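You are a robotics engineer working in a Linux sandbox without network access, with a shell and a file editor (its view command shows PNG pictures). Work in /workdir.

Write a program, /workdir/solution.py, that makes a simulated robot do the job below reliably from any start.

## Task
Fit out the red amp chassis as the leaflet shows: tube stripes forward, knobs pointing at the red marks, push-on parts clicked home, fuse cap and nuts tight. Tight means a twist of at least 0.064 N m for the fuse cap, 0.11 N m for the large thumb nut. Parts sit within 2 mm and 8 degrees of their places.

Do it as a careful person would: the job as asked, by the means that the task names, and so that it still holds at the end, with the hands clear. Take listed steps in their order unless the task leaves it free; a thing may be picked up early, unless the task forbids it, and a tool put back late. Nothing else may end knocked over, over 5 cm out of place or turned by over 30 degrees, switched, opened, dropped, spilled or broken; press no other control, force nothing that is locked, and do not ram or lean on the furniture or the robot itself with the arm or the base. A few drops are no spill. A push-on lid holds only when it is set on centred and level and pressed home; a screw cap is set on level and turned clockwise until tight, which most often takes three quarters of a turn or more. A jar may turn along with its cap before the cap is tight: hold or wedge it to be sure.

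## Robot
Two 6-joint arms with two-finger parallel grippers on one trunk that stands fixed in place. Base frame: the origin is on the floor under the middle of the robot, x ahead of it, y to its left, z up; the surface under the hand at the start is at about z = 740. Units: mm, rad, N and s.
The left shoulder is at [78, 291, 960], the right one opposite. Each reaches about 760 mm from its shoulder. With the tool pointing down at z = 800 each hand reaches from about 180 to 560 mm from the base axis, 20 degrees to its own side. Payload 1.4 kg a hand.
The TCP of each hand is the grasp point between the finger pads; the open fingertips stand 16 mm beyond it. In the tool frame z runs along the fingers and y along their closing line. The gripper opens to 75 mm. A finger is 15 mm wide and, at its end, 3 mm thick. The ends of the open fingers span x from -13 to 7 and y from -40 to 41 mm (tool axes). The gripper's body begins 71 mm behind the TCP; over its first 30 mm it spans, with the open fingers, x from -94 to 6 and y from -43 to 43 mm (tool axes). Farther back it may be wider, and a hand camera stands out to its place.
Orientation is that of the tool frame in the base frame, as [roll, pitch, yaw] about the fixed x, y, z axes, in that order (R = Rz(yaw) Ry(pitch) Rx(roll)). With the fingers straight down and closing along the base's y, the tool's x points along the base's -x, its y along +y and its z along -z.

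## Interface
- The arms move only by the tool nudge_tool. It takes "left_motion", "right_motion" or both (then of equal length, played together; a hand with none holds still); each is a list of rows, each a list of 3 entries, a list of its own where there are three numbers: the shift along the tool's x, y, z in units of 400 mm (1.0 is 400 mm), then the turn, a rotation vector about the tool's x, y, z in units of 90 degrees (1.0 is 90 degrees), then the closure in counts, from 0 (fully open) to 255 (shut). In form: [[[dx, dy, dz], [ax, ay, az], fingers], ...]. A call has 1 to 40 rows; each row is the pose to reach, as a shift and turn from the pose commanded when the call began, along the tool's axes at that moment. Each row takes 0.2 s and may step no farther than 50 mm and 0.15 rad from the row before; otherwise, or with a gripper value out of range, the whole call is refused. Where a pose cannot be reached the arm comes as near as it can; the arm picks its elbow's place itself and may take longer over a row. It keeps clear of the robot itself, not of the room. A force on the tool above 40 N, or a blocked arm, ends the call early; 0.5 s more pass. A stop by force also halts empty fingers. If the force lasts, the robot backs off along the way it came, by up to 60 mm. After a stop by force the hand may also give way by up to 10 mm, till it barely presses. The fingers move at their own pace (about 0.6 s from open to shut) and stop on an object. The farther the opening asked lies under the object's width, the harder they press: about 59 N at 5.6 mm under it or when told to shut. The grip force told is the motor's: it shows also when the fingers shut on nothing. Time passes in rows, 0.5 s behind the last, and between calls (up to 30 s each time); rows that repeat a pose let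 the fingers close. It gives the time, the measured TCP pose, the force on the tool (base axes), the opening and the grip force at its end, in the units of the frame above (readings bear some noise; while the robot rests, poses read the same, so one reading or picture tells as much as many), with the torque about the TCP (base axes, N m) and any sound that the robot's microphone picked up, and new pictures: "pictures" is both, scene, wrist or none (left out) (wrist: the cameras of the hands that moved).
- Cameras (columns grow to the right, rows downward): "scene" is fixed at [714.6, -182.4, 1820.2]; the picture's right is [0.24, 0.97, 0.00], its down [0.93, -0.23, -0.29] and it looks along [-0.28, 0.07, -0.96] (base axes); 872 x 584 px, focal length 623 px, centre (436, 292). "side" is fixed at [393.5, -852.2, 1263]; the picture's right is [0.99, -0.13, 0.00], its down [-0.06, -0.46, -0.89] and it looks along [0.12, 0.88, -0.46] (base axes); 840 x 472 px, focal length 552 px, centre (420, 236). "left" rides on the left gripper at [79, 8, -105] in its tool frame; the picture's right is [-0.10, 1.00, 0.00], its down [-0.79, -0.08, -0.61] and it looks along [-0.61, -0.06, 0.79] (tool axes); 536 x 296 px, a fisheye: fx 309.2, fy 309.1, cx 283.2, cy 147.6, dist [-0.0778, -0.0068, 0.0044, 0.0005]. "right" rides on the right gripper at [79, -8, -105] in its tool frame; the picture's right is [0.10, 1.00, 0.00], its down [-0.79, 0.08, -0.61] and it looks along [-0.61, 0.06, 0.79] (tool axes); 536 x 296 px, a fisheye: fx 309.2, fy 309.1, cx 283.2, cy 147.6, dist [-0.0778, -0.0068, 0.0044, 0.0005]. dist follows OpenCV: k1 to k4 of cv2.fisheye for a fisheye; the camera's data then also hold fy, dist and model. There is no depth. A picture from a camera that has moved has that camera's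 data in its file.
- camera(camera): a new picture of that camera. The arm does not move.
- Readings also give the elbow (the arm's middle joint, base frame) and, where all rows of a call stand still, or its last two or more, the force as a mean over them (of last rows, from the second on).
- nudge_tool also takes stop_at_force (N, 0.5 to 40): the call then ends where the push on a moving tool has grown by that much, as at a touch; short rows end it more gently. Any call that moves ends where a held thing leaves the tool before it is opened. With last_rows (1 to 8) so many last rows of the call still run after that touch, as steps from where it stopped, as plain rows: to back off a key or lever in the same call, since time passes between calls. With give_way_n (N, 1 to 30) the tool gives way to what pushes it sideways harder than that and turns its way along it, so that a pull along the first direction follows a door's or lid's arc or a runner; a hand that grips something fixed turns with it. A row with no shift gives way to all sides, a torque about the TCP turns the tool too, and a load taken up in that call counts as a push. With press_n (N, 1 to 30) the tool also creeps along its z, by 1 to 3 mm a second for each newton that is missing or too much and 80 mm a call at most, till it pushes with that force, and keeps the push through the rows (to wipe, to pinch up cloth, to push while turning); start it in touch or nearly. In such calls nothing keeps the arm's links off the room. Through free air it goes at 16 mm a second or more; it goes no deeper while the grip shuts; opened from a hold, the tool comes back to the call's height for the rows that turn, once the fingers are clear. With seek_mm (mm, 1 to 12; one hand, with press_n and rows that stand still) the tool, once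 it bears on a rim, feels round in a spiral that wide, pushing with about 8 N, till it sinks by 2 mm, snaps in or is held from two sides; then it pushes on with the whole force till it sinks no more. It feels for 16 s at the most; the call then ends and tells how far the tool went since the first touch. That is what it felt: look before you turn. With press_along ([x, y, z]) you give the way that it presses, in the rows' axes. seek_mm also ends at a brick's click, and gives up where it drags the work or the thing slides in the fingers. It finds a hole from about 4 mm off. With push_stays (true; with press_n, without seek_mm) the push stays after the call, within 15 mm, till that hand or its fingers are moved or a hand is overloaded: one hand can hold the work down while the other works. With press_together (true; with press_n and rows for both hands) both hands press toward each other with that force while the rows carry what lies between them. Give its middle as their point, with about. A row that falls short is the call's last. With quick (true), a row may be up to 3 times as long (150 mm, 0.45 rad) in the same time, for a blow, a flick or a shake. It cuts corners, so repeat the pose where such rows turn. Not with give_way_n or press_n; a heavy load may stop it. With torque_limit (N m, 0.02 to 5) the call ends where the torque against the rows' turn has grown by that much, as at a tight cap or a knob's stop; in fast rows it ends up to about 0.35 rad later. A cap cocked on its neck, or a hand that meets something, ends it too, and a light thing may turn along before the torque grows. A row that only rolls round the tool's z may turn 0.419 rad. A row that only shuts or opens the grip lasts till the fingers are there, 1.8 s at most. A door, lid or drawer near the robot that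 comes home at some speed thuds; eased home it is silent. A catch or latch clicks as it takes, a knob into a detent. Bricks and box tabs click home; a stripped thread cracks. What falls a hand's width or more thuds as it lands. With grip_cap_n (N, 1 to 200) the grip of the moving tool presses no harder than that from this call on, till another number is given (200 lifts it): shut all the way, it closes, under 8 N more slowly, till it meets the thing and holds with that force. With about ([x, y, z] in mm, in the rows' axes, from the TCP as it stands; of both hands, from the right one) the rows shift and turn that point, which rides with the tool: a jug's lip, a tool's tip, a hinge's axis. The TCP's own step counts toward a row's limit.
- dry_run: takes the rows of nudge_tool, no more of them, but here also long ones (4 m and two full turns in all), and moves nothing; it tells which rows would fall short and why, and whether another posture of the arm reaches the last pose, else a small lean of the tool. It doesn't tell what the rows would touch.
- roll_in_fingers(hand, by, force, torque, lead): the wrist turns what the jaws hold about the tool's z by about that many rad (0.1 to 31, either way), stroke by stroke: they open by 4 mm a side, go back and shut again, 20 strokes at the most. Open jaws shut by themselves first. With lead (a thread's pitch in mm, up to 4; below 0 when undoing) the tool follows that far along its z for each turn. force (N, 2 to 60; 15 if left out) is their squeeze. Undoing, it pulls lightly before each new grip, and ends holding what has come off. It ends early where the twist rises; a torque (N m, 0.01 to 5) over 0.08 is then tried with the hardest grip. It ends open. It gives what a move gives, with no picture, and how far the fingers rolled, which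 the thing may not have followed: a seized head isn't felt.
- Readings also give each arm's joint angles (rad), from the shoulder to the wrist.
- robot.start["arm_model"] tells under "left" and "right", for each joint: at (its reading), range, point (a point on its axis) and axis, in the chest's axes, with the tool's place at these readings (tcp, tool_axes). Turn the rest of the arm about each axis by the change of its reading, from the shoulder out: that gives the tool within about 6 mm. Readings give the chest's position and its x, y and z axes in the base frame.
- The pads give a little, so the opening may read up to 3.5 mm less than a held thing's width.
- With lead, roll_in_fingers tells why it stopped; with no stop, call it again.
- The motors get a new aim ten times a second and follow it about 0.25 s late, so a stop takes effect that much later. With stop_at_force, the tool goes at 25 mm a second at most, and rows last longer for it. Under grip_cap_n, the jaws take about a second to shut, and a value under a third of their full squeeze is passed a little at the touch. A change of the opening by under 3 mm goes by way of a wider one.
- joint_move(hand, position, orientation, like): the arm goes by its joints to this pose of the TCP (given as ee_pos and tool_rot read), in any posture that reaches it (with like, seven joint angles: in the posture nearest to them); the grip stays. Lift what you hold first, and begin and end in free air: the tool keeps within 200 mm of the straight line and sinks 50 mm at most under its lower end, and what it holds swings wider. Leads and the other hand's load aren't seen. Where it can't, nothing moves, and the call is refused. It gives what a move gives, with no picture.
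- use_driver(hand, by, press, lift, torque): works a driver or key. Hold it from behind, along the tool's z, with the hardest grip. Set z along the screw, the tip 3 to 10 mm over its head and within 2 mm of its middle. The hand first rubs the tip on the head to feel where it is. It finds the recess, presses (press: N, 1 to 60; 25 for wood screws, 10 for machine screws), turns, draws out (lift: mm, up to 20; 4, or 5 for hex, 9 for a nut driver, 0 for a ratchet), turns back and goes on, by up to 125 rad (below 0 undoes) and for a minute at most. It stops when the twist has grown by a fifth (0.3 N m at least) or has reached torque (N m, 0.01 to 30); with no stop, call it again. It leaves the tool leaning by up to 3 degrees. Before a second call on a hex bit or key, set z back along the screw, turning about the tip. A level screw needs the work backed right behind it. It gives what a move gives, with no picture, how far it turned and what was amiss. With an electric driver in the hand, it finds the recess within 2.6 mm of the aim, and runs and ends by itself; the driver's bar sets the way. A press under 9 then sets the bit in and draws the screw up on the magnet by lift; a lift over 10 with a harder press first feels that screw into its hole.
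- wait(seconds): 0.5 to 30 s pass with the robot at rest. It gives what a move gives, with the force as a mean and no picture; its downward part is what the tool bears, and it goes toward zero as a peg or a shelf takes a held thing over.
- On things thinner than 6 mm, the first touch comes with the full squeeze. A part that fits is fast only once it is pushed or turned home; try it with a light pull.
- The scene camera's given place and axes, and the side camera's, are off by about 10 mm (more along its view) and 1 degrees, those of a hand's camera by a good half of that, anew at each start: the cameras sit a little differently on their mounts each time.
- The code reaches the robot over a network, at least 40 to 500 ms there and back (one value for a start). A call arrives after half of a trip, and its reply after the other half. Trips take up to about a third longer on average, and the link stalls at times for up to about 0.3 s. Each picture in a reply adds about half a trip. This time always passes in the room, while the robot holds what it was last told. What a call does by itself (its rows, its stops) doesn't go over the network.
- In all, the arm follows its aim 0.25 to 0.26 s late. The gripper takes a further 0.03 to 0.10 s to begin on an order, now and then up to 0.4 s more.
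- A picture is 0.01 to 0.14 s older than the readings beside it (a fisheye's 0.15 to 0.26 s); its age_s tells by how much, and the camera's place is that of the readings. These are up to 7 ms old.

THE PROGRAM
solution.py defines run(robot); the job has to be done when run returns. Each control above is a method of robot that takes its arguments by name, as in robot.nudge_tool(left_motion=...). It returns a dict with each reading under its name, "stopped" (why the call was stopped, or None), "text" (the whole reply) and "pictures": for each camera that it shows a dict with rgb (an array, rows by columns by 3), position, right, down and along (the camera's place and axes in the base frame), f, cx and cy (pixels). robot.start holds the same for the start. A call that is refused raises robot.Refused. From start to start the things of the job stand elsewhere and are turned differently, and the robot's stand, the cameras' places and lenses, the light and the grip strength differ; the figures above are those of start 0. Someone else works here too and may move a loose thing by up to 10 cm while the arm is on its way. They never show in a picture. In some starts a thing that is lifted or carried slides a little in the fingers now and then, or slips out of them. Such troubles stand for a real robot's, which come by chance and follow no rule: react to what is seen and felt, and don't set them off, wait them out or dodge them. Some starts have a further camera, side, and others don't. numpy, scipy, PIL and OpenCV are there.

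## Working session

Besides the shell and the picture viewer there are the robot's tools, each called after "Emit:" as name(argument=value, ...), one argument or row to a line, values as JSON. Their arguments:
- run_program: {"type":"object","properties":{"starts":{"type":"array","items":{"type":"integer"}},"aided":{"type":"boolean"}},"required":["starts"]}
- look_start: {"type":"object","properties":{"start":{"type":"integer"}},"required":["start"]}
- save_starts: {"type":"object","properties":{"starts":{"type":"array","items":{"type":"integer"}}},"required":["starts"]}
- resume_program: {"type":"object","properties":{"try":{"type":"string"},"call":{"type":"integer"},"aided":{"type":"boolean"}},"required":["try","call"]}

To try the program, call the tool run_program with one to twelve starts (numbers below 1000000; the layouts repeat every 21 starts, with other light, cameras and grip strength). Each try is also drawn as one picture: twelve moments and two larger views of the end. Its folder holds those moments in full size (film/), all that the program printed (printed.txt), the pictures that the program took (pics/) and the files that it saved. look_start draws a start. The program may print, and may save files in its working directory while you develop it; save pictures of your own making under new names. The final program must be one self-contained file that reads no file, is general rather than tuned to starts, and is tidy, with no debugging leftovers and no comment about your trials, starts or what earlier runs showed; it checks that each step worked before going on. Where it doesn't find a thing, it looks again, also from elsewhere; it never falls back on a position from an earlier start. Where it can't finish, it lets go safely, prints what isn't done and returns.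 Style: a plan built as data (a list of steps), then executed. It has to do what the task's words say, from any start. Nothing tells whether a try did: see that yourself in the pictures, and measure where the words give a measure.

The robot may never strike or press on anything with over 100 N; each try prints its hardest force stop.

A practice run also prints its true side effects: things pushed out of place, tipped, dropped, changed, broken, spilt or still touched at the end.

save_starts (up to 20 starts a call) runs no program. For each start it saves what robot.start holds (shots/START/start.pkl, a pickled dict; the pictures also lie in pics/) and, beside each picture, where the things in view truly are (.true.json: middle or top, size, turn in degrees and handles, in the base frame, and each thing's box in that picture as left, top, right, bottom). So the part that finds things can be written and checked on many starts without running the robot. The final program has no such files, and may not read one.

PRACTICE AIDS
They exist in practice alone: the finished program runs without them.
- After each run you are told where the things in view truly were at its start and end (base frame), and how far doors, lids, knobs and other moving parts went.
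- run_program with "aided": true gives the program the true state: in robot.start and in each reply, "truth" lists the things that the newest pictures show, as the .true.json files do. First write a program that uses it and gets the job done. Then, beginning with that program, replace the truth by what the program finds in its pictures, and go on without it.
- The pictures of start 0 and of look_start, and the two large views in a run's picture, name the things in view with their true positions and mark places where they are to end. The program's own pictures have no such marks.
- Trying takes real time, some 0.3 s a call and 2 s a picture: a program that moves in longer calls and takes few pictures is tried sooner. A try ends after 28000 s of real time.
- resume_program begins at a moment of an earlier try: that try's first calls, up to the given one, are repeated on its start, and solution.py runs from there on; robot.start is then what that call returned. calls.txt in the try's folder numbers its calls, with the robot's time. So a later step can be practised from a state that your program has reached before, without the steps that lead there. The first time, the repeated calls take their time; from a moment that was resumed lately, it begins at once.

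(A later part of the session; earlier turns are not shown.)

```bash
cd /workdir && cat src/p8_looking.py
```

```text
# ---------------------------------------------------------------- looking

# Views for the left arm, mirrored for the right: the place looked at, its distance, the hand's yaw and pitch.
CHASSIS_VIEWS = [((-50, 90, DECK), 320, 0, 10), ((-50, 60, DECK), 290, -70, 15), ((-50, 60, DECK), 270, -30, 30),
                 ((-40, 200, DECK), 300, 40, 10)]
VIEWS = grid((140, 170, 205, 245, 285, 330), np.arange(-150, 151, 15), np.arange(-30, 51, 10), (.12, .28))
PARK = np.array([1.3, -.1, 1.8, 1.3, 0, 0])
DRIFT = spread((0, 0, .02), (.06, .06, 0))
CLEAR = 1.6              # times its least score, and a part shows clearly
OVER_ALL_PARTS = BOARD + RECTIFIER.height + 15


def sight(cameras, points):
    """How well each hand camera's pose shows each point, beside the open fingers."""
    x, y, z = np.moveaxis(np.float32(carry(inverse(cameras), points)), -1, 0)
    across, down = np.abs(x) / np.maximum(z, 1), y / np.maximum(z, 1)
    behind_fingers = (across < .6) & (down > np.where(across > .15, -.14, .2))
    return ((across < 1) & (np.abs(down) < .44) & ~behind_fingers) * np.minimum(270 ** 2 / (x * x + y * y + z * z), 1)


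class Lookout:
    """Moves the cameras and keeps the world up to date."""

    def __init__(self, robot, kinds):
        self.robot, self.world, self.kinds = robot, World(), kinds
        self.arms = [Arm(robot, hand, self.world) for hand in SIDE]
        self.planner = Planner(self.world, self.arms)
        self.rng = np.random.default_rng(0)
        self.busy = None

    def go(self, arm, target, opening=None):
        """Take an arm to a pose or to joint angles by a clear way, after parking the other one. The fingers narrow first, or widen last."""
        if self.busy not in (None, arm):
            self.park()
        self.busy, arm.local = arm, np.eye(4)
        q = arm.solve(target) if target.ndim == 2 else target
        if arm.leeway(q) < -.01:
            raise Blocked("out of reach")
        if opening and opening < arm.opening - 1:
            arm.open_to(opening)
        path = self.planner.route(arm, q)
        arm.bias = np.zeros(6)
        arm.follow(path, 30 if arm.part else 40)
        if opening and opening > arm.opening + 1.5:
            arm.open_to(opening)

    def park(self):
        if self.busy:
            self.go(self.busy, PARK * (self.busy.side, 1, 1, 1, 1, 1))
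            self.busy = None

    def overview(self, first=False):
        """A picture of the scene camera, fitted to the board and the chassis."""
        world, picture = self.world, Picture(self.robot.camera(camera="scene")["pictures"]["scene"])
        if first:
            world.chassis.pose = shift(490)
            slide_roughly([picture], world.chassis, 220, 8, 8)
            board = Body(world.board.shape, world.chassis.pose, None)
            slide_roughly([picture], board, 120, 6, 5)
            self.scene_pose = inverse(board.pose) @ picture.told
            world.chassis.pose = inverse(board.pose) @ world.chassis.pose
        picture.assume(self.scene_pose, spread(1.5, 15))
        counts = adjust(picture, [world.chassis, world.board], (8, 6, 4, 3, 2, 2), world.hidden)
        if first and any(good < .3 * count for count, good in counts):
            raise Trouble("the chassis and its board are not clear in the picture")
        self.scene_pose = picture.pose
        return picture

    def begin(self):
        """Park both arms, find the bench and the easel, learn each arm's errors, and find the parts."""
        world = self.world
        for arm in self.arms:
            arm.synchronise()
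            arm.follow(np.linspace(arm.aim, PARK * (arm.side, 1, 1, 1, 1, 1), 30))
        pictures = [self.overview(first=True)]
        world.chassis.cov = world.chassis.cov + spread((0, 0, .4), (2, 2, 0))
        yaw = turn(Z, heading(pictures[0].pose @ inverse(pictures[0].told)))
        world.base = world.trunk.pose = shift(*(pictures[0].pose - yaw @ pictures[0].told)[:2, 3]) @ yaw
        for arm in self.arms:
            pictures += self.calibrate(arm)
            if arm is self.arms[0]:
                slide_roughly([pictures[0], pictures[1], pictures[-1]], world.easel, 170, 26, 7)
                world.others = [world.easel]
            self.explore(arm, world.tiles(), pictures)
        for reaches in (9, 7), (6, 4), (3, 2):
            fit_edges(world.easel, pictures, world, spread((1e-3, 1e-3, 2), (8, 8, 1e-2)), reaches)
        self.sort_out(pictures, world.tiles())

    def calibrate(self, arm):
        """Pictures of the chassis from several sides, from which the arm learns its errors."""
        pictures = []
        for count, (place, distance, yaw, pitch) in enumerate(2 * CHASSIS_VIEWS):
            if count >= len(CHASSIS_VIEWS) and len(arm.sightings) >= 3:
                break
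            poses = self.viewpoints(arm, np.multiply(place, (1, arm.side, 1)))
            misfit = np.abs((VIEWS - (distance, yaw * arm.side + 20 * (count > 3), pitch, .12)) / (40, 25, 15, .1)).sum(1)
            self.go_to_best(arm, poses, np.where(self.usable(arm, poses, 25 if len(arm.sightings) > 2 else 60), -misfit, -NEVER))
            if arm.mount_found or arm.find_mount():
                pictures.append(self.look(arm))
        if len(arm.sightings) < 3:
            raise Lost(f"the {arm.hand} camera does not make out the chassis")
        return pictures

    def viewpoints(self, arm, place):
        """For each of VIEWS, the tool pose from which the camera sees a place, just clear of the fingers."""
        distance, yaw, pitch, lower = VIEWS.T
        spots = carry(arm.mount, distance[:, None] * unit(np.c_[0 * lower, -lower, 1 + 0 * lower]))
        return pointing(np.transpose(place), yaw * DEG, pitch * DEG) @ shift(*-spots.T)

    def usable(self, arm, poses, room=18):
        """Which poses are within reach and have room for the open hand."""
        q = arm.solve(arm.local @ poses)
        usable = arm.leeway(q) > .04
        usable[usable] = arm.room(q[usable], hand_balls(OPEN, OPEN), room + 1) > room
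        return usable

    def go_to_best(self, arm, poses, merit):
        """Go to the best of some poses to which there is a way, and open the hand."""
        merit = merit - np.abs(arm.solve(poses) - arm.aim).max(1) / 4
        for best in np.argsort(-merit)[:6]:
            try:
                if merit[best] > -NEVER / 2:
                    return self.go(arm, poses[best], OPEN)
            except Blocked:
                continue
        raise Blocked("no place to look from")

    def explore(self, arm, tiles, pictures, most=9):
        """Add pictures till they show the open squares of the bench on this arm's side from several sides."""
        cells = tiles + (0, 0, 10)
        solids = self.world.solids([self.world.floor, *(part for part in self.world.parts if not part.fitted)])
        cells = cells[(solids.distance(cells) > 0) & (cells[:, Y] * arm.side > -TILE)]
        if not len(cells):
            return
        poses = self.viewpoints(arm, self.rng.choice(cells, len(VIEWS)))
        fingers = carry(poses, hand_balls(OPEN, OPEN)[::6, :3])
        poses = self.rng.permutation(poses[self.usable(arm, poses, 25) & (fingers[..., Z].min(1) > OVER_ALL_PARTS)])[:300]

        def shown(cameras):
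            quality = sight(cameras, cells)
            for row, camera in zip(quality, cameras):
                row[row > 0] *= ~solids.block(cells[row > 0], camera[:3, 3])
            return quality, unit(np.float32(cameras[:, None, :3, 3] - cells))

        offers, directions = shown(poses @ arm.mount)
        fresh = [picture for picture in pictures if picture.fisheye]
        for count in range(most):
            for picture in fresh:
                [quality], [direction] = shown(picture.pose[None])
                offers *= 1 - quality * (.6 + .35 * np.exp(10 * ((directions * direction).sum(-1) - 1)))
            gains = offers.sum(1)
            if count and gains.max(initial=0) < min(4, .12 * len(cells)) or not len(gains):
                return
            self.go_to_best(arm, poses, gains * 4 / gains.max())
            fresh = [self.look(arm)]
            pictures += fresh

    def missing(self):
        return list((Counter([*self.kinds, DISH]) - Counter(part.shape for part in self.world.parts)).elements())

    def loose(self, kind):
        """The loose parts of a kind, the easiest to take first."""
        parts = [part for part in self.world.parts if part.shape is kind and not part.fitted]
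        return sorted(parts, key=self.planner.effort) if len(parts) > 1 else parts

    def sort_out(self, pictures, tiles, leaning=False, refuted=()):
        """Find anew the loose parts on some squares, and any that are missing. Gives what is left to explain."""
        world, on_deck = self.world, tiles[:, Z].max() == DECK
        former = [part for part in world.parts if not part.fitted and world.over_deck(part.middle) == on_deck
                  and length(tiles[:, :2] - part.middle[:2]).min() < TILE * .7]
        world.parts = [part for part in world.parts if part not in former]
        scans = [Scan(picture, world, [*world.parts, *refuted], None, on_deck) for picture in pictures]
        self.take_in(find_parts(scans, [part.shape for part in former] if on_deck else self.missing(), tiles, former, leaning), former)
        return scans

    def take_in(self, found, former):
        for part in found:
            for other in former:
                if other.shape is part.shape:
                    part.succeed(other)
        self.world.parts += found

    def search(self, kind, tiles, tried):
        """Look over some squares again. Gives what may be parts of a kind, other than those already tried."""
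        pictures = []
        if self.busy:
            self.rise(self.busy, OVER_ALL_PARTS - self.busy.pose()[Z, 3])
        for arm in sorted(self.arms, key=lambda arm: arm is not self.busy):
            self.explore(arm, tiles, pictures)
        self.park()
        scans = self.sort_out([*pictures, self.overview()], tiles, True, tried)
        suspects = self.loose(kind) + find_parts(scans, [kind] * (2 + len(tiles) // 200), tiles, [], True, .35)
        return sorted(suspects, key=lambda part: -min(part.score, 2 * kind.least))

    def rise(self, arm, height):
        """Take the hand straight up, as far as it can."""
        path = arm.line(arm.pose(), shift(z=max(height, 0)) @ arm.pose())
        reached = np.cumprod(arm.leeway(path) > min(0, arm.leeway(path[0])) - .005).sum()
        if height > 0 and reached > 1:
            arm.follow(path[:reached], 12)

    def look(self, arm):
        """A picture from the hand's camera, whose pose is fitted to the board and the chassis."""
        world, picture = self.world, arm.picture()
        chassis, learning = world.chassis, len(arm.sightings) < 3
        if arm.part:
            arm.part.pose = picture.pose @ inverse(arm.mount) @ arm.held
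        known = chassis.pose, chassis.cov + DRIFT

        def register(search):
            chassis.pose, chassis.cov = known
            picture.assume(picture.guess, picture.guess_cov)
            if search == "chassis":
                chassis.cov = spread((1e-3, 1e-3, 2), (5, 5, 1e-2))
                slide_roughly([picture], chassis, 110, 20, 3)
            elif search:
                aim_roughly(picture, [chassis, world.board], *search)
            counts = adjust(picture, [chassis, world.board], (8, 6, 4, 3, 2, 2)[not search:], world.hidden)
            count, good = np.sum(counts, 0)
            return good - .35 * count, counts, (picture.pose, picture.cov, chassis.pose, chassis.cov)

        tries = [register((9, 6) if learning else None)]
        (count, good), (others, more) = tries[0][1]
        if good + more < .5 * (count + others) and not learning:
            tries.append(register((1.5, 1.5)))
            if count > 80 and max(counts[0][1] for _, counts, _ in tries) < .35 * count:
                tries.append(register("chassis"))
                tries = tries[:2 + (tries[2][1][0][1] > max(.55 * tries[2][1][0][0], 60))]
        merit, _, result = max(tries, key=lambda entry: entry[0])
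        if merit > (30 if learning else 2):
            picture.pose, picture.cov, chassis.pose, chassis.cov = result
            arm.learn(picture)
        else:
            picture.assume(picture.guess, picture.guess_cov)
            chassis.pose, chassis.cov = known
        arm.anchor(picture)
        return picture

    def look_closely(self, arm, part, earlier):
        """A near picture of a part, from another side than the earlier ones and, if possible, facing its marks."""
        poses = self.viewpoints(arm, part.middle)
        eyes = (poses @ arm.mount)[:, :3, 3]
        views = unit(eyes - part.middle)
        merit = -VIEWS[:, 0] / 70 - np.maximum(part.shape.extent / 2 / VIEWS[:, 0] + VIEWS[:, 3] - .46, 0) * 15
        merit += self.rng.normal(size=len(merit)) / 10 - ((np.arcsin(views[:, Z]) / DEG - 47) / 22) ** 2
        if earlier:
            cosines = views @ unit(np.array([picture.pose[:3, 3] for picture in earlier]) - part.middle).T
            merit += 3 * np.minimum(np.arccos(np.minimum(cosines.max(1), 1)), 1.05)
        if len(part.odds) > 1 and part.within(7) < .9:
            merit += 4 * mark_places(part, eyes)[1] @ part.chances
        best = np.flatnonzero(self.usable(arm, poses))
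        best = best[np.argsort(-merit[best])][:150]
        solids, hull = self.world.solids([part]), carry(part.pose, part.shape.hull[::len(part.shape.hull) // 30 + 1])
        hull[:, Z] = np.maximum(hull[:, Z], floor_under(hull) + 2)
        self.go_to_best(arm, poses[best], merit[best] - [6 * solids.block(hull, eye).mean() for eye in eyes[best]])
        return self.look(arm)

    def inspect(self, part, pictures=()):
        """Measure a loose part from near by. Gives it as it was found, or nothing if it is not there."""
        world, kind, pictures, centre = self.world, part.shape, list(pictures), part.middle
        arm = min(self.arms, key=lambda arm: length(arm.root()[:3, 3] - centre) - 60 * (arm is self.busy))
        world.parts += [part] * (part not in world.parts)
        near = [other for other in world.parts if length(other.middle - centre) < 45 and not other.fitted and other.shape is not DISH]
        for count in (2, 3):
            while len(pictures) < count:
                pictures.append(self.look_closely(arm, part, pictures))
            rest = [other for other in world.parts if other not in near]
            scans = [Scan(picture, world, rest, centre, world.over_deck(centre)) for picture in pictures]
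            found = find_parts(scans, [other.shape for other in near], world.tiles(centre, 32), near, count > 2, .5)
            same = min((other for other in found if other.shape is kind), key=lambda other: length(other.middle - centre), default=None)
            if same and same.score > CLEAR * kind.least and length(same.middle - centre) < 15:
                break
        world.parts = rest
        self.take_in([other for other in found if other is same or other.score > other.shape.least], near)
        if not same:
            return None
        same.pose = levelled(kind, same.pose)
        refine(same, pictures, world, resting_spread(same, 3, 2, .8))
        for _ in range(2):
            if not same.known and same.score > kind.least:
                pictures.append(self.look_closely(arm, same, pictures))
                refine(same, pictures[-1:], world, same.cov)
        return same

    def find(self, kind, favourite=None, pictures=()):
        """A loose part of this kind, freshly measured; one that does not show clearly only if searching brings up no better."""
        world, tried, doubtful = self.world, [], []
        suspects = [favourite] * (favourite in world.parts) if favourite else self.loose(kind)[:1]
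        regions = [world.tiles(part.middle, 125) for part in [favourite, *suspects] if part and part.score > CLEAR * kind.least][:1]
        regions += [world.tiles(), world.tiles(world.chassis.pose[:3, 3] + (0, 0, OVER_ALL_PARTS)), world.tiles(), world.tiles(), None]

        def credit(part):
            return part.score / kind.least - world.failed(part.middle, 8) / 2

        for trust, tiles in zip((1.25, 1, .8, .6, .3, 0), regions):
            for suspect in suspects:
                try:
                    part = self.inspect(suspect, pictures if suspect is favourite else ())
                except Blocked:
                    part = suspect
                    part.score = min(part.score, .9 * kind.least)
                if part and credit(part) > CLEAR:
                    return part
                tried.append(part or suspect)
                doubtful += [part] * bool(part)
                world.parts = [other for other in world.parts if other is not part]
            best = max(doubtful, key=credit, default=None)
            if best and credit(best) > trust:
                world.parts.append(best)
                return best
            if tiles is not None:
                suspects = self.search(kind, tiles, [part for part in tried[-6:] if part.score < CLEAR * kind.least])
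        raise Lost(f"cannot find a {kind.name}")
```

```bash
cd /workdir && cat src/p6_planning.py
```

```text
# ---------------------------------------------------------------- grasps, regrasps and paths

SPINS = np.arange(24) * 15 * DEG
ROLLED = (np.arange(24)[:, None] + np.arange(24)) % 24
NEVER = 1e3
REGRASP_COST, TOO_HARD = 6, 50
FINGER_ROOM, TIGHT_ROOM = 11, 6


def on_pad(points):
    """How far inside a finger's face points of the tool's frame lie."""
    return np.array([cv2.pointPolygonTest(PAD, (float(x), float(z)), True) for x, _, z in points])


def squared(kind, held):
    """How a part lies in the hand once the pads have turned its axis into their plane and pushed it to the middle."""
    axis = held[:3, Z]
    pivot = held[:3, 3] + axis * np.clip(((0, 0, 8) - held[:3, 3]) @ axis, 0, kind.height)
    if abs(axis[Y]) > .75:
        return shift(y=-carry(held, [kind.middle])[0, Y]) @ held
    swing = np.cross(axis, unit(axis * (1, 0, 1)))
    return shift(y=-pivot[Y]) @ about(shift(*pivot), twist(np.r_[unit(swing) * np.arcsin(length(swing)), 0, 0, 0])) @ held


class Grasps:
    """The ways to hold a kind of part: poses[spin, hold] is the tool in the part's frame."""

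    def __init__(self, kind):
        holds, costs, widths, pitches = [], [], [], []
        for grip in kind.grips:
            band, width, spins = grip.band, grip.width, grip.spins
            levels = np.arange(0, kind.height + .1, 1.)
            in_band = (levels >= band[0]) & (levels <= band[1])
            wider = (np.interp(levels, kind.levels, kind.radii) > width / 2 + .4) & ~in_band
            heights = {max(band[1] - 12, np.mean(band)), min(band[0] + 12, np.mean(band))}
            slants = [slant * DEG for slant in range(-180, 181, 10) if grip.slants[0] <= abs(slant) <= grip.slants[1]]
            for pitch, height, depth, aside in grid(slants, sorted(heights), kind.depths, kind.asides):
                corner = 4 * np.sin(2 * pitch) * (depth > 9 and kind.height < 22)
                hold = pointing((aside, 0, height), 0, pitch) @ shift(1.5 + max(8 - depth, 0) / 4 - corner, 0, -depth)
                axis = carry(inverse(hold), np.outer(levels, (0, 0, 1)) + (aside, 0, 0))
                inside = on_pad(axis)
                touch = (inside[in_band] > 1.5).sum()
                wanted = min(band[1] - band[0], 22)
                if touch < min(6, wanted) or (inside[wider] > -2.5).any() or axis[:, Z].min() < kind.radius - 64:
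                    continue
                cost = 2 * max(1 - touch / wanted, 0) + (max(depth - 4, 0) / 8) ** 2 + abs(aside) / 50
                holds.append(hold), widths.append(width), pitches.append(pitch)
                costs.append([cost if spins is None or round(spin / DEG) in spins else NEVER for spin in SPINS])
        self.poses = turn(Z, SPINS)[:, None] @ np.array(holds)
        self.cost, self.widths, self.pitches = np.transpose(costs), np.array(widths), np.array(pitches)


@dataclass(eq=False)
class Goal:
    """Where a part is to go, from how high it must be lowered, and whether it is to be screwed on there."""
    pose: np.ndarray
    lift: float = 25
    screwed: bool = False

    def rate(self, costs, poses):
        """From the costs of the hand's poses at each spin, those of arriving with them."""
        pitch = np.arccos(np.clip(-poses[..., Z, Z], -1, 1)) / DEG
        strokes = np.cumprod([np.roll(costs, k, 0) < costs.min(0) + 2.5 for k in range(1, 13)], 0).sum(0)
        turning = np.where(strokes > 2, 30 / np.maximum(strokes, 1), NEVER) * self.screwed
        slanting = 1.5 * (pitch / 45) ** 2 + (np.maximum(pitch - 42, 0) / 6) ** 2 + NEVER * (pitch > 57)
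        return costs + np.maximum(costs - 3, 0) + turning + slanting


@dataclass(eq=False)
class Move:
    """A grasp and where it takes the part: to its goal, or to a rest at which to take a new grip."""
    cost: float
    arm: Arm
    grasp: np.ndarray
    width: float
    target: np.ndarray
    final: bool
    room: float = FINGER_ROOM


class Planner:
    def __init__(self, world, arms):
        self.world, self.arms = world, arms
        self.grasps, self.rng = {}, np.random.default_rng(0)

    def grasps_of(self, kind):
        if kind not in self.grasps:
            self.grasps[kind] = Grasps(kind)
        return self.grasps[kind]

    def pose_costs(self, arm, poses, width, part, lift=25, room=FINGER_ROOM):
        """How awkward each tool pose is, for the joints and for the room round the hand. Lying parts may be nudged."""
        world, balls, q = self.world, hand_balls(width, width + room), arm.solve(poses)
        slack = np.minimum(arm.leeway(q), arm.leeway(arm.solve(shift(z=lift) @ poses)))
        costs = np.where((slack > .015) & (poses[:, Z, Z] < -.25), 3 * np.maximum(1 - slack / .2, 0) ** 2 + 6 * np.maximum(1 - slack / .08, 0), NEVER)
        lying = [other for other in world.parts if other is not part and not upright(other.pose)]
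        firm, upper = world.solids([world.floor, part, *lying]), balls[:, Z] < -30
        checks = [(Solids([world.floor]), balls, 2.5, 12), (firm, balls[upper], 10, 12), (firm, balls[~upper], 7, 12), (firm, WRIST_MOTOR, 10, 12)]
        for solids, balls, wanted, hardness in checks + [(Solids([other]), balls, 4, 1.5) for other in lying]:
            left = np.flatnonzero(costs < NEVER)
            gap = solids.clearance(arm.wrist_at(q[left]) if balls is WRIST_MOTOR else poses[left], balls, wanted)
            costs[left] += np.where(gap > -7, 5 * (1 - np.maximum(gap, 0) / wanted) ** 2 - hardness * np.minimum(gap, 0), NEVER)
        return costs

    def rest_costs(self, arm, part, rest, lift=25, spins=slice(None)):
        """The cost of every grasp of a part at a pose."""
        grasps = self.grasps_of(part.shape)
        costs = np.full(grasps.cost.shape, NEVER)
        for width in set(grasps.widths):
            chosen = np.zeros(costs.shape, bool)
            chosen[spins] = grasps.widths == width
            costs[chosen] = self.pose_costs(arm, rest @ grasps.poses[chosen], width, part, lift)
        return costs

    def free_spot(self, arms, part):
        """An open, level place within easy reach of these arms."""
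        if part.shape is GUARD:
            return put_down(GUARD, shift(*GUARD.holders[0][0]))
        places = grid(np.arange(-190, 120, 15), np.arange(-465, 466, 15), [BOARD + 6])
        edge = np.abs((np.abs(places[:, :2] - (-50, 0)) - (160, 360)).max(1))
        solids = self.world.solids([self.world.floor, part])
        room = np.minimum(solids.distance(places), solids.distance(places + (0, 0, 60)))
        strain = np.max([np.abs(length(places[:, :2] - arm.root()[:2, 3]) - 350) for arm in arms], 0)
        need = part.shape.height / 2 + 20
        merit = np.minimum(room, 90) - strain / 5 - 3 * np.maximum(need - edge, 0) - (NEVER if part.shape is FUSE else 25) * ~on_board(places)
        place = places[np.argmax(merit - 15 * self.world.failed(places, 40))]
        return shift(*place[:2], floor_under(place))

    def stand(self, arms, part):
        """Where to stand a part upright; a big tube, which easily falls, in a free ring."""
        if part.shape in (POWER, RECTIFIER) and all(arm.side < 0 for arm in arms):
            solids = self.world.solids([self.world.floor, self.world.board, part])
            rings = np.c_[BIG_RINGS, [BOARD] * len(BIG_RINGS)]
            rooms = np.minimum(*(solids.distance(rings + (0, 0, up)) for up in (10, 60))) * (self.world.failed(rings, 10) < 2)
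            if rooms.max() > 28:
                return shift(*rings[np.argmax(np.minimum(rooms, 60) - rings[:, X] / 5 - NEVER * (rooms <= 28))])
        return self.free_spot(arms, part)

    def rests(self, arms, part):
        """The poses in which a part may be put down, each with its extra cost."""
        kind, spots = part.shape, (self.stand(arms, part), self.free_spot(arms, part))
        tilts = kind.tilts if 180 in kind.tilts else kind.tilts[:2]
        return [(put_down(kind, spots[tilt > 0] @ turn(Z, angle) @ turn(Y, tilt * DEG) @ shift(*-kind.middle)), min(tilt, 2))
                for tilt in tilts for angle in (SPINS[::2] if tilt % 180 else [0])]

    def choices(self, arms, part, goal, regrasps):
        """Where the part may be taken next: the poses, what the rest of the way costs, and per arm the cost of each grasp there."""
        grasps, turns = self.grasps_of(part.shape), ROLLED[:1] if part.shape.keyed else ROLLED
        tables = np.array([goal.rate(self.rest_costs(arm, part, goal.pose, goal.lift), grasps.poses)[turns] for arm in arms])
        targets, onward = goal.pose @ turn(Z, SPINS[:len(turns)]), np.zeros(len(turns))
        if regrasps:
            rests = self.rests(arms, part)
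            targets = np.concatenate([targets] + [put_down(part.shape, rest @ turn(Z, SPINS)) for rest, _ in rests])
            tables = np.concatenate([tables] + [[self.rest_costs(arm, part, rest, spins=slice(None, None, 1 if abs(rest[Z, Z]) > .99 else 12))[ROLLED]
                                                 for arm in arms] for rest, _ in rests], 1)
            extras = np.add.outer([REGRASP_COST + extra for _, extra in rests], NEVER * (SPINS > 0) * (part.shape is GUARD)).ravel()
            onward = np.r_[onward, np.full(len(extras), NEVER)]
            for _ in range(regrasps):
                holding = (tables + onward[:, None, None]).min(1, keepdims=True) + grasps.cost
                onward[len(turns):] = extras + (tables[:, len(turns):] + holding).min((0, 2, 3))
        return targets, onward, tables, len(turns)

    def effort(self, part):
        """How hard it is to take a part and to stand it up."""
        costs = min((self.rest_costs(arm, part, part.pose) + self.grasps_of(part.shape).cost).min() for arm in self.arms)
        return min(costs, 20) + 3 * (not upright(part.pose)) + 10 * part.shape.least / part.score

    def plan_pick(self, part, goal):
        """The grasp that begins the cheapest way to the goal."""
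        grasps, moves = self.grasps_of(part.shape), []
        here = {arm: self.rest_costs(arm, part, part.pose) + grasps.cost + part.shunned(grasps.poses) for arm in self.arms}
        able = [arm for arm in self.arms if here[arm].min() < TOO_HARD]
        for arms, regrasps in [([arm], regrasps) for regrasps in (0, 3) for arm in able] + [(self.arms, 3)] * bool(able):
            if regrasps and min(move.cost for move in moves) < min(here[arm].min() for arm in arms) + REGRASP_COST * len(arms) ** 2 + 4:
                continue
            targets, onward, tables, finals = self.choices(arms, part, goal, regrasps)
            costs = tables + onward[:, None, None] + np.array([here[arm] for arm in arms])[:, None]
            arm, way, spin, hold = np.unravel_index(costs.argmin(), costs.shape)
            moves.append(Move(costs.min(), arms[arm], grasps.poses[spin, hold], grasps.widths[hold], targets[way], way < finals))
        best = min(moves, key=lambda move: move.cost, default=None)
        easiest = min(costs.min() for costs in here.values())
        if easiest > REGRASP_COST and part.shape is not GUARD:
            fetch = self.plan_fetch(min(self.arms, key=lambda arm: length(arm.root()[:3, 3] - part.middle)), part)
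            fetch.cost += REGRASP_COST
            best = fetch if fetch.cost < min(easiest, TOO_HARD) else best
        if not best or best.cost >= NEVER:
            raise Blocked(f"no way to take the {part.shape.name}")
        return best

    def rough_grasps(self, arm, part, settings):
        """The grasps, widths and costs for rows of yaw, pitch, roll (in degrees), height on the part, and its x and z in the hand."""
        kind, (yaw, pitch, roll, height, aside, depth) = part.shape, settings.T
        axes = inverse(part.pose) @ pointing(part.pose[:3, 3], yaw * DEG, pitch * DEG) @ turn(X, roll * DEG)
        grasps, skew = shift(z=height) @ axes @ shift(-aside, 0, -depth), np.abs(np.arcsin(np.clip(axes[:, Z, Y], -1, 1)))
        costs, widths = np.full(len(grasps), NEVER), np.zeros(len(grasps))
        usable = ((skew < 32 * DEG) | (kind.height < 30)) & (arm.leeway(arm.solve(part.pose @ grasps)) > .015)
        x, y, z = np.moveaxis(np.float32(carry(inverse(grasps[usable]), kind.hull)), -1, 0)
        between = np.abs(y) * ((x < 7) & (z < 17) & (x > -8 + .7 * (z - 16)))
        widths[usable] = 2 * np.ceil(between.max(1))
        bulge = widths[usable] - 2 * (between * ((np.abs(x + 1) < 8) & (np.abs(z - depth[usable, None]) < 8))).max(1)
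        costs[usable] = np.minimum(bulge, 8) + NEVER * (z.min(1) < -60)
        costs += 6 * np.sin(2 * skew) ** 2 + ((depth - 5) / 3.5) ** 2 + np.abs(height - kind.height / 2) / 15 + part.shunned(grasps)
        costs += (aside / 1.5) ** 2 + (part.pose[Z, Z] < -.9) * np.maximum(10 - np.abs(pitch - 12) / 3.5, 0)    # a slant helps to turn it over
        for width in set(widths[costs < NEVER]):
            chosen = (widths == width) & (costs < NEVER)
            costs[chosen] += self.pose_costs(arm, part.pose @ grasps[chosen], width, part, 15, TIGHT_ROOM)
        return grasps, widths, costs

    def plan_fetch(self, arm, part):
        """A rough grasp, perhaps askew and with little room, to get a part out of a corner."""
        kind, rng = part.shape, np.random.default_rng(0)
        bands = np.array([grip.band for grip in kind.grips])
        low, high = (19, kind.height - 12) if kind.height > 50 else (bands.min() + 2, bands.max() - 2)
        limits = np.array([(-360, -55, -60, low, -2, 5), (360, 60, 60, high, 2, 13)])
        settings = rng.uniform(*limits, (20000, 6))
        for scatter in (1, 1, .7, .7, .4, .4, .2, .2, 0):
            grasps, widths, costs = self.rough_grasps(arm, part, settings)
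            order = np.argsort(costs)[:25]
            nearby = settings[order] + scatter * rng.normal(size=(40, 25, 6)) * (9, 5, 5, kind.height / 15, 1.5, 1.5)
            settings = np.vstack([settings[order], np.clip(nearby.reshape(-1, 6), *limits)])
        return Move(costs.min(), arm, grasps[order[0]], widths[order[0]], None, False, TIGHT_ROOM)

    def plan_carry(self, arm, goal, straight=True):
        """Where best to take the held part; unless straight, not yet to its goal."""
        part, grasp, rng = arm.part, inverse(arm.held), np.random.default_rng(0)
        swings = turn(Z, rng.uniform(-np.pi, np.pi, 900) * (part.shape is not GUARD))
        if part.shape.extent < 35:
            swings = swings @ twist(rng.normal(size=(900, 6)) * (.6, .6, 0, 0, 0, 0))
        attitude = framed(arm.taken[:3, :3], (0, 0, 0)) @ shift(*-part.shape.middle)
        targets = put_down(part.shape, self.free_spot([arm], part) @ swings @ attitude)
        costs = self.pose_costs(arm, targets @ grasp, arm.width, part, room=TIGHT_ROOM) + TOO_HARD - 15 * targets[:, Z, Z]
        best = Move(costs.min(), arm, grasp, arm.width, targets[costs.argmin()], False)
        for arms, regrasps in ([arm], 0), ([arm], 3), (self.arms, 3):
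            if best.cost > REGRASP_COST * len(arms) ** 2 + 3:
                targets, onward, _, finals = self.choices(arms, part, goal, regrasps)
                poses = targets @ grasp
                costs = goal.rate(self.pose_costs(arm, poses[:finals], arm.width, part, goal.lift), poses[:finals]) + NEVER * (not straight)
                costs = np.r_[costs, self.pose_costs(arm, poses[finals:], arm.width, part, room=TIGHT_ROOM) + onward[finals:]]
                if costs.min() < best.cost:
                    best = Move(costs.min(), arm, grasp, arm.width, targets[costs.argmin()], costs.argmin() < finals)
        if best.cost >= NEVER:
            raise Blocked(f"nowhere to put the {part.shape.name}")
        return best

    def stroke(self, arm, target):
        """Between which angles the held part can be turned at its target."""
        angles = np.arange(-40, 41) * 5 * DEG
        costs = self.pose_costs(arm, target @ turn(Z, angles) @ inverse(arm.held), arm.width, arm.part, 8)
        free = costs < costs[37:41].min() + 2.5
        first, last = angles[40 + np.cumprod(free[41:]).sum()], angles[40 - max(np.cumprod(free[39::-1]).sum(), 4)]
        first = min(first, max(last + 170 * DEG, 0))
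        return first, max(last, first - 170 * DEG)

    def margins(self, arm, path, wanted=20):
        """The share of the wanted clearance that each point of a path has to spare; near its ends less is wanted."""
        gaps = arm.room(path, arm.balls(), wanted + 1)
        way = np.r_[0, np.cumsum(length(np.diff(arm.pose_at(path)[:, :3, 3], axis=0)))]
        needed = np.minimum(wanted, np.minimum(gaps[0] + way / 8, gaps[-1] + (way[-1] - way) / 8) - 1)
        return (gaps - needed) / np.maximum(needed, 5)

    def route(self, arm, goal):
        """A clear path of joint angles from where the arm is."""
        def raised(q, height):
            pose = arm.pose_at(q)
            lifts = shift(z=np.linspace(0, max(height - pose[Z, 3], 0), 4)[1:])
            lowest = np.minimum(np.maximum(LOWEST + .08, [-9, -9, STRAIGHT_ELBOW + .3, -9, -9, -9]), q)
            return list(np.clip(arm.solve(lifts @ pose), lowest, np.maximum(HIGHEST - .08, q)))

        def rated(corners):
            way = np.r_[0, np.cumsum(np.abs(np.diff(corners, axis=0)) @ (45, 45, 35, 25, 20, 12) + 1e-6)]
            path = resampled(corners, way, np.linspace(0, way[-1], int(way[-1]) + 3))
            margins = self.margins(arm, path)
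            return margins.min(), margins.argmin(), path

        options = [[arm.aim, goal]]
        options += [[arm.aim, *raised(arm.aim, height), *raised(goal, height)[::-1], goal]
                    for height in (830, 880, 930, 980, 1030, 1080)]
        options += [[arm.aim, *raised(arm.aim, height), np.array([arm.aim[0], .1, 1.5, 1.2, 0, arm.aim[5]]),
                     np.array([goal[0], .1, 1.5, 1.2, 0, goal[5]]), *raised(goal, height)[::-1], goal] for height in (0, 900, 1000)]
        best = -np.inf, 0, None
        for corners in options:
            if best[0] < 0:
                best = max(best, rated(corners), key=lambda entry: entry[0])
        for bend in self.rng.normal(size=(150, 6)) * (.06, .08, .1, .12, .12, .12):
            margin, worst, path = best
            if margin > -.15:
                break
            bent = path + np.outer(np.interp(range(len(path)), (0, worst, len(path) - 1), (0, 1, 0)), bend)
            if (arm.leeway(bent) >= np.minimum(arm.leeway(path), .03)).all():
                best = max(best, rated(bent), key=lambda entry: entry[0])
        if best[0] < -.6:
            raise Blocked("no clear way for the arm")
        return best[2]

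    def standoff(self, arm, pose, opening):
        """The best pose from which to come to a grasp in a straight line, or to which to leave it."""
        ways = unit(np.array([(0, 0, up) - (1 - up) * pose[:3, Z] for up in (.5, 1, 0)] + [-pose[:3, Z] * (1, 1, .3)]))
        distances = np.arange(10, 101, 10)
        poses = shift(*(ways[:, None] * distances[:, None]).reshape(-1, 3).T) @ pose
        gaps = self.world.solids().clearance(poses, hand_balls(opening, opening), 16).reshape(len(ways), -1)
        strain = 100 * np.maximum(.03 - arm.leeway(arm.solve(poses)), 0).reshape(gaps.shape)
        merit = np.minimum.accumulate(np.minimum(gaps, 6) - strain, 1) + gaps / 2 - distances / 40 - NEVER * (distances < 40)
        return poses[merit.argmax()]

    def widest(self, arm, part, width):
        """How far the fingers may open to let go of a part."""
        openings = np.minimum(width + np.array([7, 9, 11, 13, 16, 19, 22]), OPEN)
        poses = shift(z=np.array([0, 10, 20])) @ arm.pose()
        gaps = [self.world.solids([part, self.world.floor]).clearance(poses, hand_balls(opening, opening), 12).min() for opening in openings]
        return openings[np.minimum((openings - width) / 2 - 1.5, np.array(gaps) + max(3 - gaps[0], 0)).argmax()]
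```

```bash
cd /workdir && cat src/p5_arm.py
```

```text
# ---------------------------------------------------------------- the arms

SHAKE = np.array([1, 1, -1.3, 1.5, 2, 3]) * DEG
SHAKE_DECAY = np.array([.6, -.5, .4, -.3, .23, -.16, .1, -.06, 0])
FRICTION = np.array([.18, .33, .24, .2, .2, .2]) * DEG
JOINT_PLAY = np.array([.15, .06, .08, .15, .2, .3]) * DEG
ARM_ERRORS = np.r_[np.array([1.5, .8, .8, 2.5, 2.5, 3]) * DEG, 30, 30, 2.5]
STAND_LEAN = turn(Y, -.84 * DEG)
OPEN = 75


def finger_edges(opening):
    samples = []
    for side in (1, -1):
        corners = np.array([(6, 23.2, -49.4), (6, 7.3, -11), (6, 2.55, 16), (6, 0, 16), (-6.9, 0, 16), (-38, 0, -28)])
        corners = (corners + (0, opening / 2 + .33, 0)) * (1, side, 1)
        for first, inward, step in ((0, (0, -side, 0), 4), (1, (0, -side, 0), 3.4), (2, (0, 0, -1), .9),
                                    (3, (0, side, 0), 4), (4, (1, 0, 0), 4)):
            samples.append(straight(corners[first], corners[first + 1], inward, "finger", "behind", step))
    return np.vstack(samples)


class Arm:
    """One arm. Its joint angles are the true ones: the readings plus offsets that the pictures show."""

    def __init__(self, robot, hand, world):
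        self.robot, self.hand, self.world, self.side = robot, hand, world, SIDE[hand]
        self.reading = robot.start
        self.command = self.read_pose()
        self.closure = round(255 * (1 - min(self.opening, OPEN) / OPEN))
        self.errors, self.errors_cov = np.zeros(15), np.diag(np.r_[ARM_ERRORS, np.zeros(6)] ** 2)
        self.finger_mount, self.mount_cov, self.mount_found = CAMERA[hand], spread(.4, 5), False
        self.sightings, self.awkward = [], []
        self.local = np.eye(4)
        self.bias, self.drag = np.zeros((2, 6))
        self.aim = self.joints()
        self.part = self.held = self.width = self.taken = None
        self.clicked = False

    # -- where it is

    def read_pose(self):
        axes = Rotation.from_euler("xyz", self.reading[self.hand + "_tool_rot"]).as_matrix()
        return framed(axes, self.reading[self.hand + "_ee_pos"] - SHOULDER[self.hand])

    @property
    def opening(self):
        return self.reading[self.hand + "_opening"]

    @property
    def mount(self):
        return self.finger_mount @ twist(self.errors[9:])

    def root(self, errors=None):
        return self.world.base @ shift(*SHOULDER[self.hand] + (self.errors if errors is None else errors)[6:9]) @ STAND_LEAN

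    def offsets(self, q):
        return self.errors[:6] + sag(q)

    def joints(self, read_pose=None):
        read = backward(self.read_pose() if read_pose is None else read_pose)
        return read + self.offsets(read)

    def pose_at(self, q):
        return self.local @ self.root() @ forward(q)

    def wrist_at(self, q):
        return self.local @ self.root() @ joint_frames(q)[3]

    def room(self, q, balls, enough):
        """The least gap, up to enough, round the wrist and round balls that go with the hand."""
        solids = self.world.solids([self.part])
        return np.minimum(solids.clearance(self.pose_at(q), balls, enough), solids.clearance(self.wrist_at(q), WRIST_MOTOR, enough))

    def pose(self):
        return self.pose_at(self.joints())

    def solve(self, poses):
        return backward(inverse(self.local @ self.root()) @ poses)

    def leeway(self, q):
        """Like that of any arm, but less near postures that this one failed to reach."""
        return np.min([leeway(q), leeway(q - self.errors[:6]), *(length(q - other) / 3 for other in self.awkward)], 0)

    # -- its camera

    def picture(self):
        """A new picture, with the camera where the joints put it and the fingers masked."""
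        now = self.read_pose()
        for _ in range(3):
            picture = Picture(self.robot.camera(camera=self.hand)["pictures"][self.hand])
            before, now = now, shift(*-SHOULDER[self.hand]) @ picture.told @ inverse(CAMERA[self.hand])
            if length((now - before)[:3, 3]) < 1.2:
                break
        picture.joints = backward(now) + sag(backward(now))
        pose = self.camera_at(picture.joints, self.errors)
        slopes = np.transpose([untwist(inverse(pose) @ self.camera_at(picture.joints, self.errors + step))
                               for step in np.eye(15) * 1e-5]) * 1e5
        picture.play = slopes[:, :6] * JOINT_PLAY ** 2 @ slopes[:, :6].T + spread(.06, .4)
        picture.assume(pose, picture.play + 2 * slopes @ self.errors_cov @ slopes.T)
        self.cover_fingers(picture)
        return picture

    def camera_at(self, q, errors):
        return self.root(errors) @ forward(q + errors[:6]) @ self.finger_mount @ twist(errors[9:])

    def cover_fingers(self, picture):
        half = self.opening / 2
        pieces = [[(x, y, -71) for x in (-94, 8) for y in np.linspace(-45, 45, 7)] + [(8, y, -101) for y in (-45, 0, 45)]]
        for side in (1, -1):
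            for corners in (PAD[[0, 1, 2, 6]], PAD[2:]):
                rim = np.linspace(corners, np.roll(corners, -1, 0), 6).reshape(-1, 2)
                pieces.append([(x, side * (half + y), z) for x, z in rim for y in (0, finger_thickness(z))])
        for piece in pieces:
            pixels = picture.project(carry(inverse(self.mount), piece))
            cv2.fillConvexPoly(picture.covered, cv2.convexHull(np.round(pixels).astype(np.int32)), 1)
        picture.covered = cv2.dilate(picture.covered, np.ones((7, 7), np.uint8))

    def find_mount(self):
        """Find how the camera sits on the hand from the outline of the open fingers."""
        picture = Picture(self.robot.camera(camera=self.hand)["pictures"][self.hand])
        fingers = Body(Fixture(finger_edges(self.opening), []), np.eye(4), spread(1e-3, 1e-2))
        picture.assume(CAMERA[self.hand], spread(.4, 6))
        steps = np.arange(-15, 15.1, 1.5)
        mounts = CAMERA[self.hand] @ shift(*grid(steps, steps, np.arange(-21, 22, 3)).T)
        picture.pose = mounts[picture.agreement(fingers.shape.samples, inverse(mounts)).argmax()]
        [(count, good)] = adjust(picture, [fingers])
        self.mount_found = good > .3 * count
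        if self.mount_found:
            self.finger_mount, self.mount_cov = picture.pose, picture.cov + spread(.05, .3)
        return self.mount_found

    def learn(self, picture):
        """Refit the arm's errors with one more picture whose camera pose has been measured."""
        pose, information = picture.evidence()
        weight = np.linalg.inv(np.linalg.cholesky(np.linalg.inv(information) + picture.play))
        self.sightings.append((picture.joints, pose, weight))
        joints, poses, weights = (np.array(column) for column in zip(*self.sightings))
        mount_weight = np.linalg.inv(np.linalg.cholesky(self.mount_cov))

        def misses(errors):
            seen = weights @ untwist(inverse(self.camera_at(joints, errors)) @ poses)[..., None]
            return np.r_[seen.ravel(), errors[:9] / ARM_ERRORS, mount_weight @ errors[9:]]

        fit = least_squares(misses, self.errors, loss="soft_l1", f_scale=2, x_scale="jac")
        self.aim = self.aim + (fit.x - self.errors)[:6]
        self.errors, self.errors_cov = fit.x, np.linalg.inv(fit.jac.T @ fit.jac)

    def anchor(self, picture):
        """Until the next long move, take the hand to be where this picture shows it."""
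        self.local = picture.pose @ inverse(self.camera_at(picture.joints, self.errors))

    # -- moving it

    def balls(self):
        balls = hand_balls(self.opening, self.opening)
        return np.vstack([balls, part_balls(self.part.shape, self.held)]) if self.part else balls

    def take(self, reply):
        before, self.reading = self.pose(), reply
        for sound in re.findall("snap|click|pop", "".join(re.findall("heard:.*", reply["text"]))):
            self.clicked = sound != "pop"
            self.world.clicks += 1 if self.clicked else -1
            if self.part and (self.clicked or self.part.latched):
                self.part.latched = self.clicked
            elif not self.clicked:
                self.world.loosen(np.vstack(carry(np.array([before, self.pose()]), self.balls()[:, :3])))
        if reply["stopped"]:
            self.awkward += [self.aim] * bool(re.search("blocked|force", reply["stopped"]))
            self.command, self.aim = self.read_pose(), self.joints()
            self.bias, self.drag = np.zeros((2, 6))
            raise (Tight if "torque" in reply["stopped"] else Trouble)(reply["stopped"])

    def send(self, rows, push=0, lead=True, **options):
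        """Go through rows of joint angles, 0.2 s each, leading them by the joints' friction; push is added to press with."""
        rows, drags, poses = np.reshape(rows, (-1, 6)), [], [self.command]
        for step in np.diff([self.aim, *rows], axis=0):
            self.drag = np.clip(self.drag + step / (.06 * DEG), -1, 1) * lead
            drags.append(self.drag * FRICTION)
        for pose in forward(np.clip(rows + drags + push + self.bias - self.offsets(rows), LOWEST + .003, HIGHEST - .003)):
            step = untwist(inverse(poses[-1]) @ pose)
            count = int(max(length(step[:3]) / .145, length(step[3:]) / 48)) + 1
            poses += list(poses[-1] @ twist(np.linspace(0, step, count + 1)[1:-1])) + [pose]
        for first in range(1, len(poses), 40):
            batch = np.array(poses[first:first + 40])
            motion = [[(step[3:] / 400).tolist(), (step[:3] / (90 * DEG)).tolist(), self.closure]
                      for step in untwist(inverse(self.command) @ batch)]
            self.command, self.aim = batch[-1], rows[-1]
            self.take(self.robot.nudge_tool(**{self.hand + "_motion": motion}, pictures="none", **options))
            if "out of reach" in self.reading["text"]:
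                self.synchronise()
                if first + 40 < len(poses) or length((self.pose() - self.pose_at(rows[-1]))[:3, 3]) > 8:
                    self.awkward.append(rows[-1])
                    raise Blocked("the arm falls short")
                self.aim = rows[-1]

    def shake(self, q):
        """Go to joint angles by ever smaller swings, which leave the joints in the middle of their friction and play."""
        self.send(q + SHAKE_DECAY[:, None] * SHAKE, lead=False)

    def synchronise(self):
        """Make the commanded pose a known one."""
        position, angles = self.reading[self.hand + "_ee_pos"], self.reading[self.hand + "_tool_rot"]
        self.command = self.read_pose()
        try:
            self.take(self.robot.joint_move(hand=self.hand, position=list(position), orientation=list(angles),
                                            like=list(self.reading[self.hand + "_joint angles"])))
        except self.robot.Refused:
            self.command = self.read_pose()
        self.aim = self.joints(self.command)
        self.bias, self.drag = np.zeros((2, 6))

    def follow(self, path, speed=40):
        """Go along a dense path of joint angles, at up to speed mm a row; what is gripped but not carried is let go."""
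        if self.closure == 255 and self.opening > 2 and not self.part:
            self.open_to(self.opening + 9)
        poses = forward(path)
        steps = untwist(inverse(poses[:-1]) @ poses[1:])
        way = np.r_[0, np.cumsum(np.maximum(length(steps[:, 3:]), 330 * length(steps[:, :3])) + 1e-6)]
        marks = np.linspace(0, way[-1], 200)
        pace = np.minimum(speed, 3 + np.sqrt(14 * np.minimum(marks, way[-1] - marks)))
        clock = np.r_[0, np.cumsum(np.diff(marks) / pace[1:])]
        stops = np.interp(np.linspace(0, clock[-1], int(clock[-1]) + 2)[1:], clock, marks)
        self.send(resampled(path, way, stops))
        if np.abs(self.aim - self.joints()).max() > 12 * DEG:
            self.synchronise()
            raise Trouble("the arm is not where it was sent")

    def line(self, start, end):
        """The joint angles along a straight line of the tool."""
        step = untwist(inverse(start) @ end)
        count = int(max(length(step[3:]) / 5, length(step[:3]) / .03)) + 2
        return self.solve(start @ twist(np.linspace(0, step, count)))

    def slide(self, *poses, speed=12):
        """Move the tool in straight lines through poses."""
        poses = [self.pose_at(self.aim), *poses]
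        self.follow(np.vstack([self.line(*pair) for pair in zip(poses, poses[1:])]), speed)

    def settle(self, pose=None, tolerance=.8, limit=5):
        """Come to rest on a pose, or on the one last aimed at: within the tolerance if possible, and within the limit."""
        q = self.aim if pose is None else self.solve(pose)
        for gain in (.9, .6, .6):
            self.shake(q)
            miss = untwist(inverse(self.pose()) @ self.pose_at(q))
            if length(miss[3:]) < tolerance and length(miss[:3]) < .6 * DEG:
                return
            self.bias = self.bias + gain * np.clip(q - self.joints(), -1.5 * DEG, 1.5 * DEG)
        if length(miss[3:]) > limit:
            self.awkward.append(q)
            self.synchronise()
            raise Trouble("the hand is held off its place")

    def press(self, rows, point, force, **options):
        """Go through rows of joint angles while pressing down at a point."""
        root, rows = inverse(self.local @ self.root()), np.array(rows)
        self.send(rows, joint_torques(rows, carry(root, [point])[0], root[:3, :3] @ (0, 0, -force)) / STIFFNESS, **options)

    def relax(self, force=0):
        """Stop pushing on whatever the hand touches, but for a force straight down."""
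        self.press([self.solve(self.pose())], self.pose()[:3, 3], force, lead=False)

    def open_to(self, opening, force=0):
        self.closure = int(np.clip(255 * (1 - opening / OPEN), 0, 255))
        self.press([self.aim], self.pose()[:3, 3], force, grip_cap_n=200)

    def shut(self, squeeze):
        self.closure = 255
        self.send([self.aim] * 3, grip_cap_n=squeeze)
```

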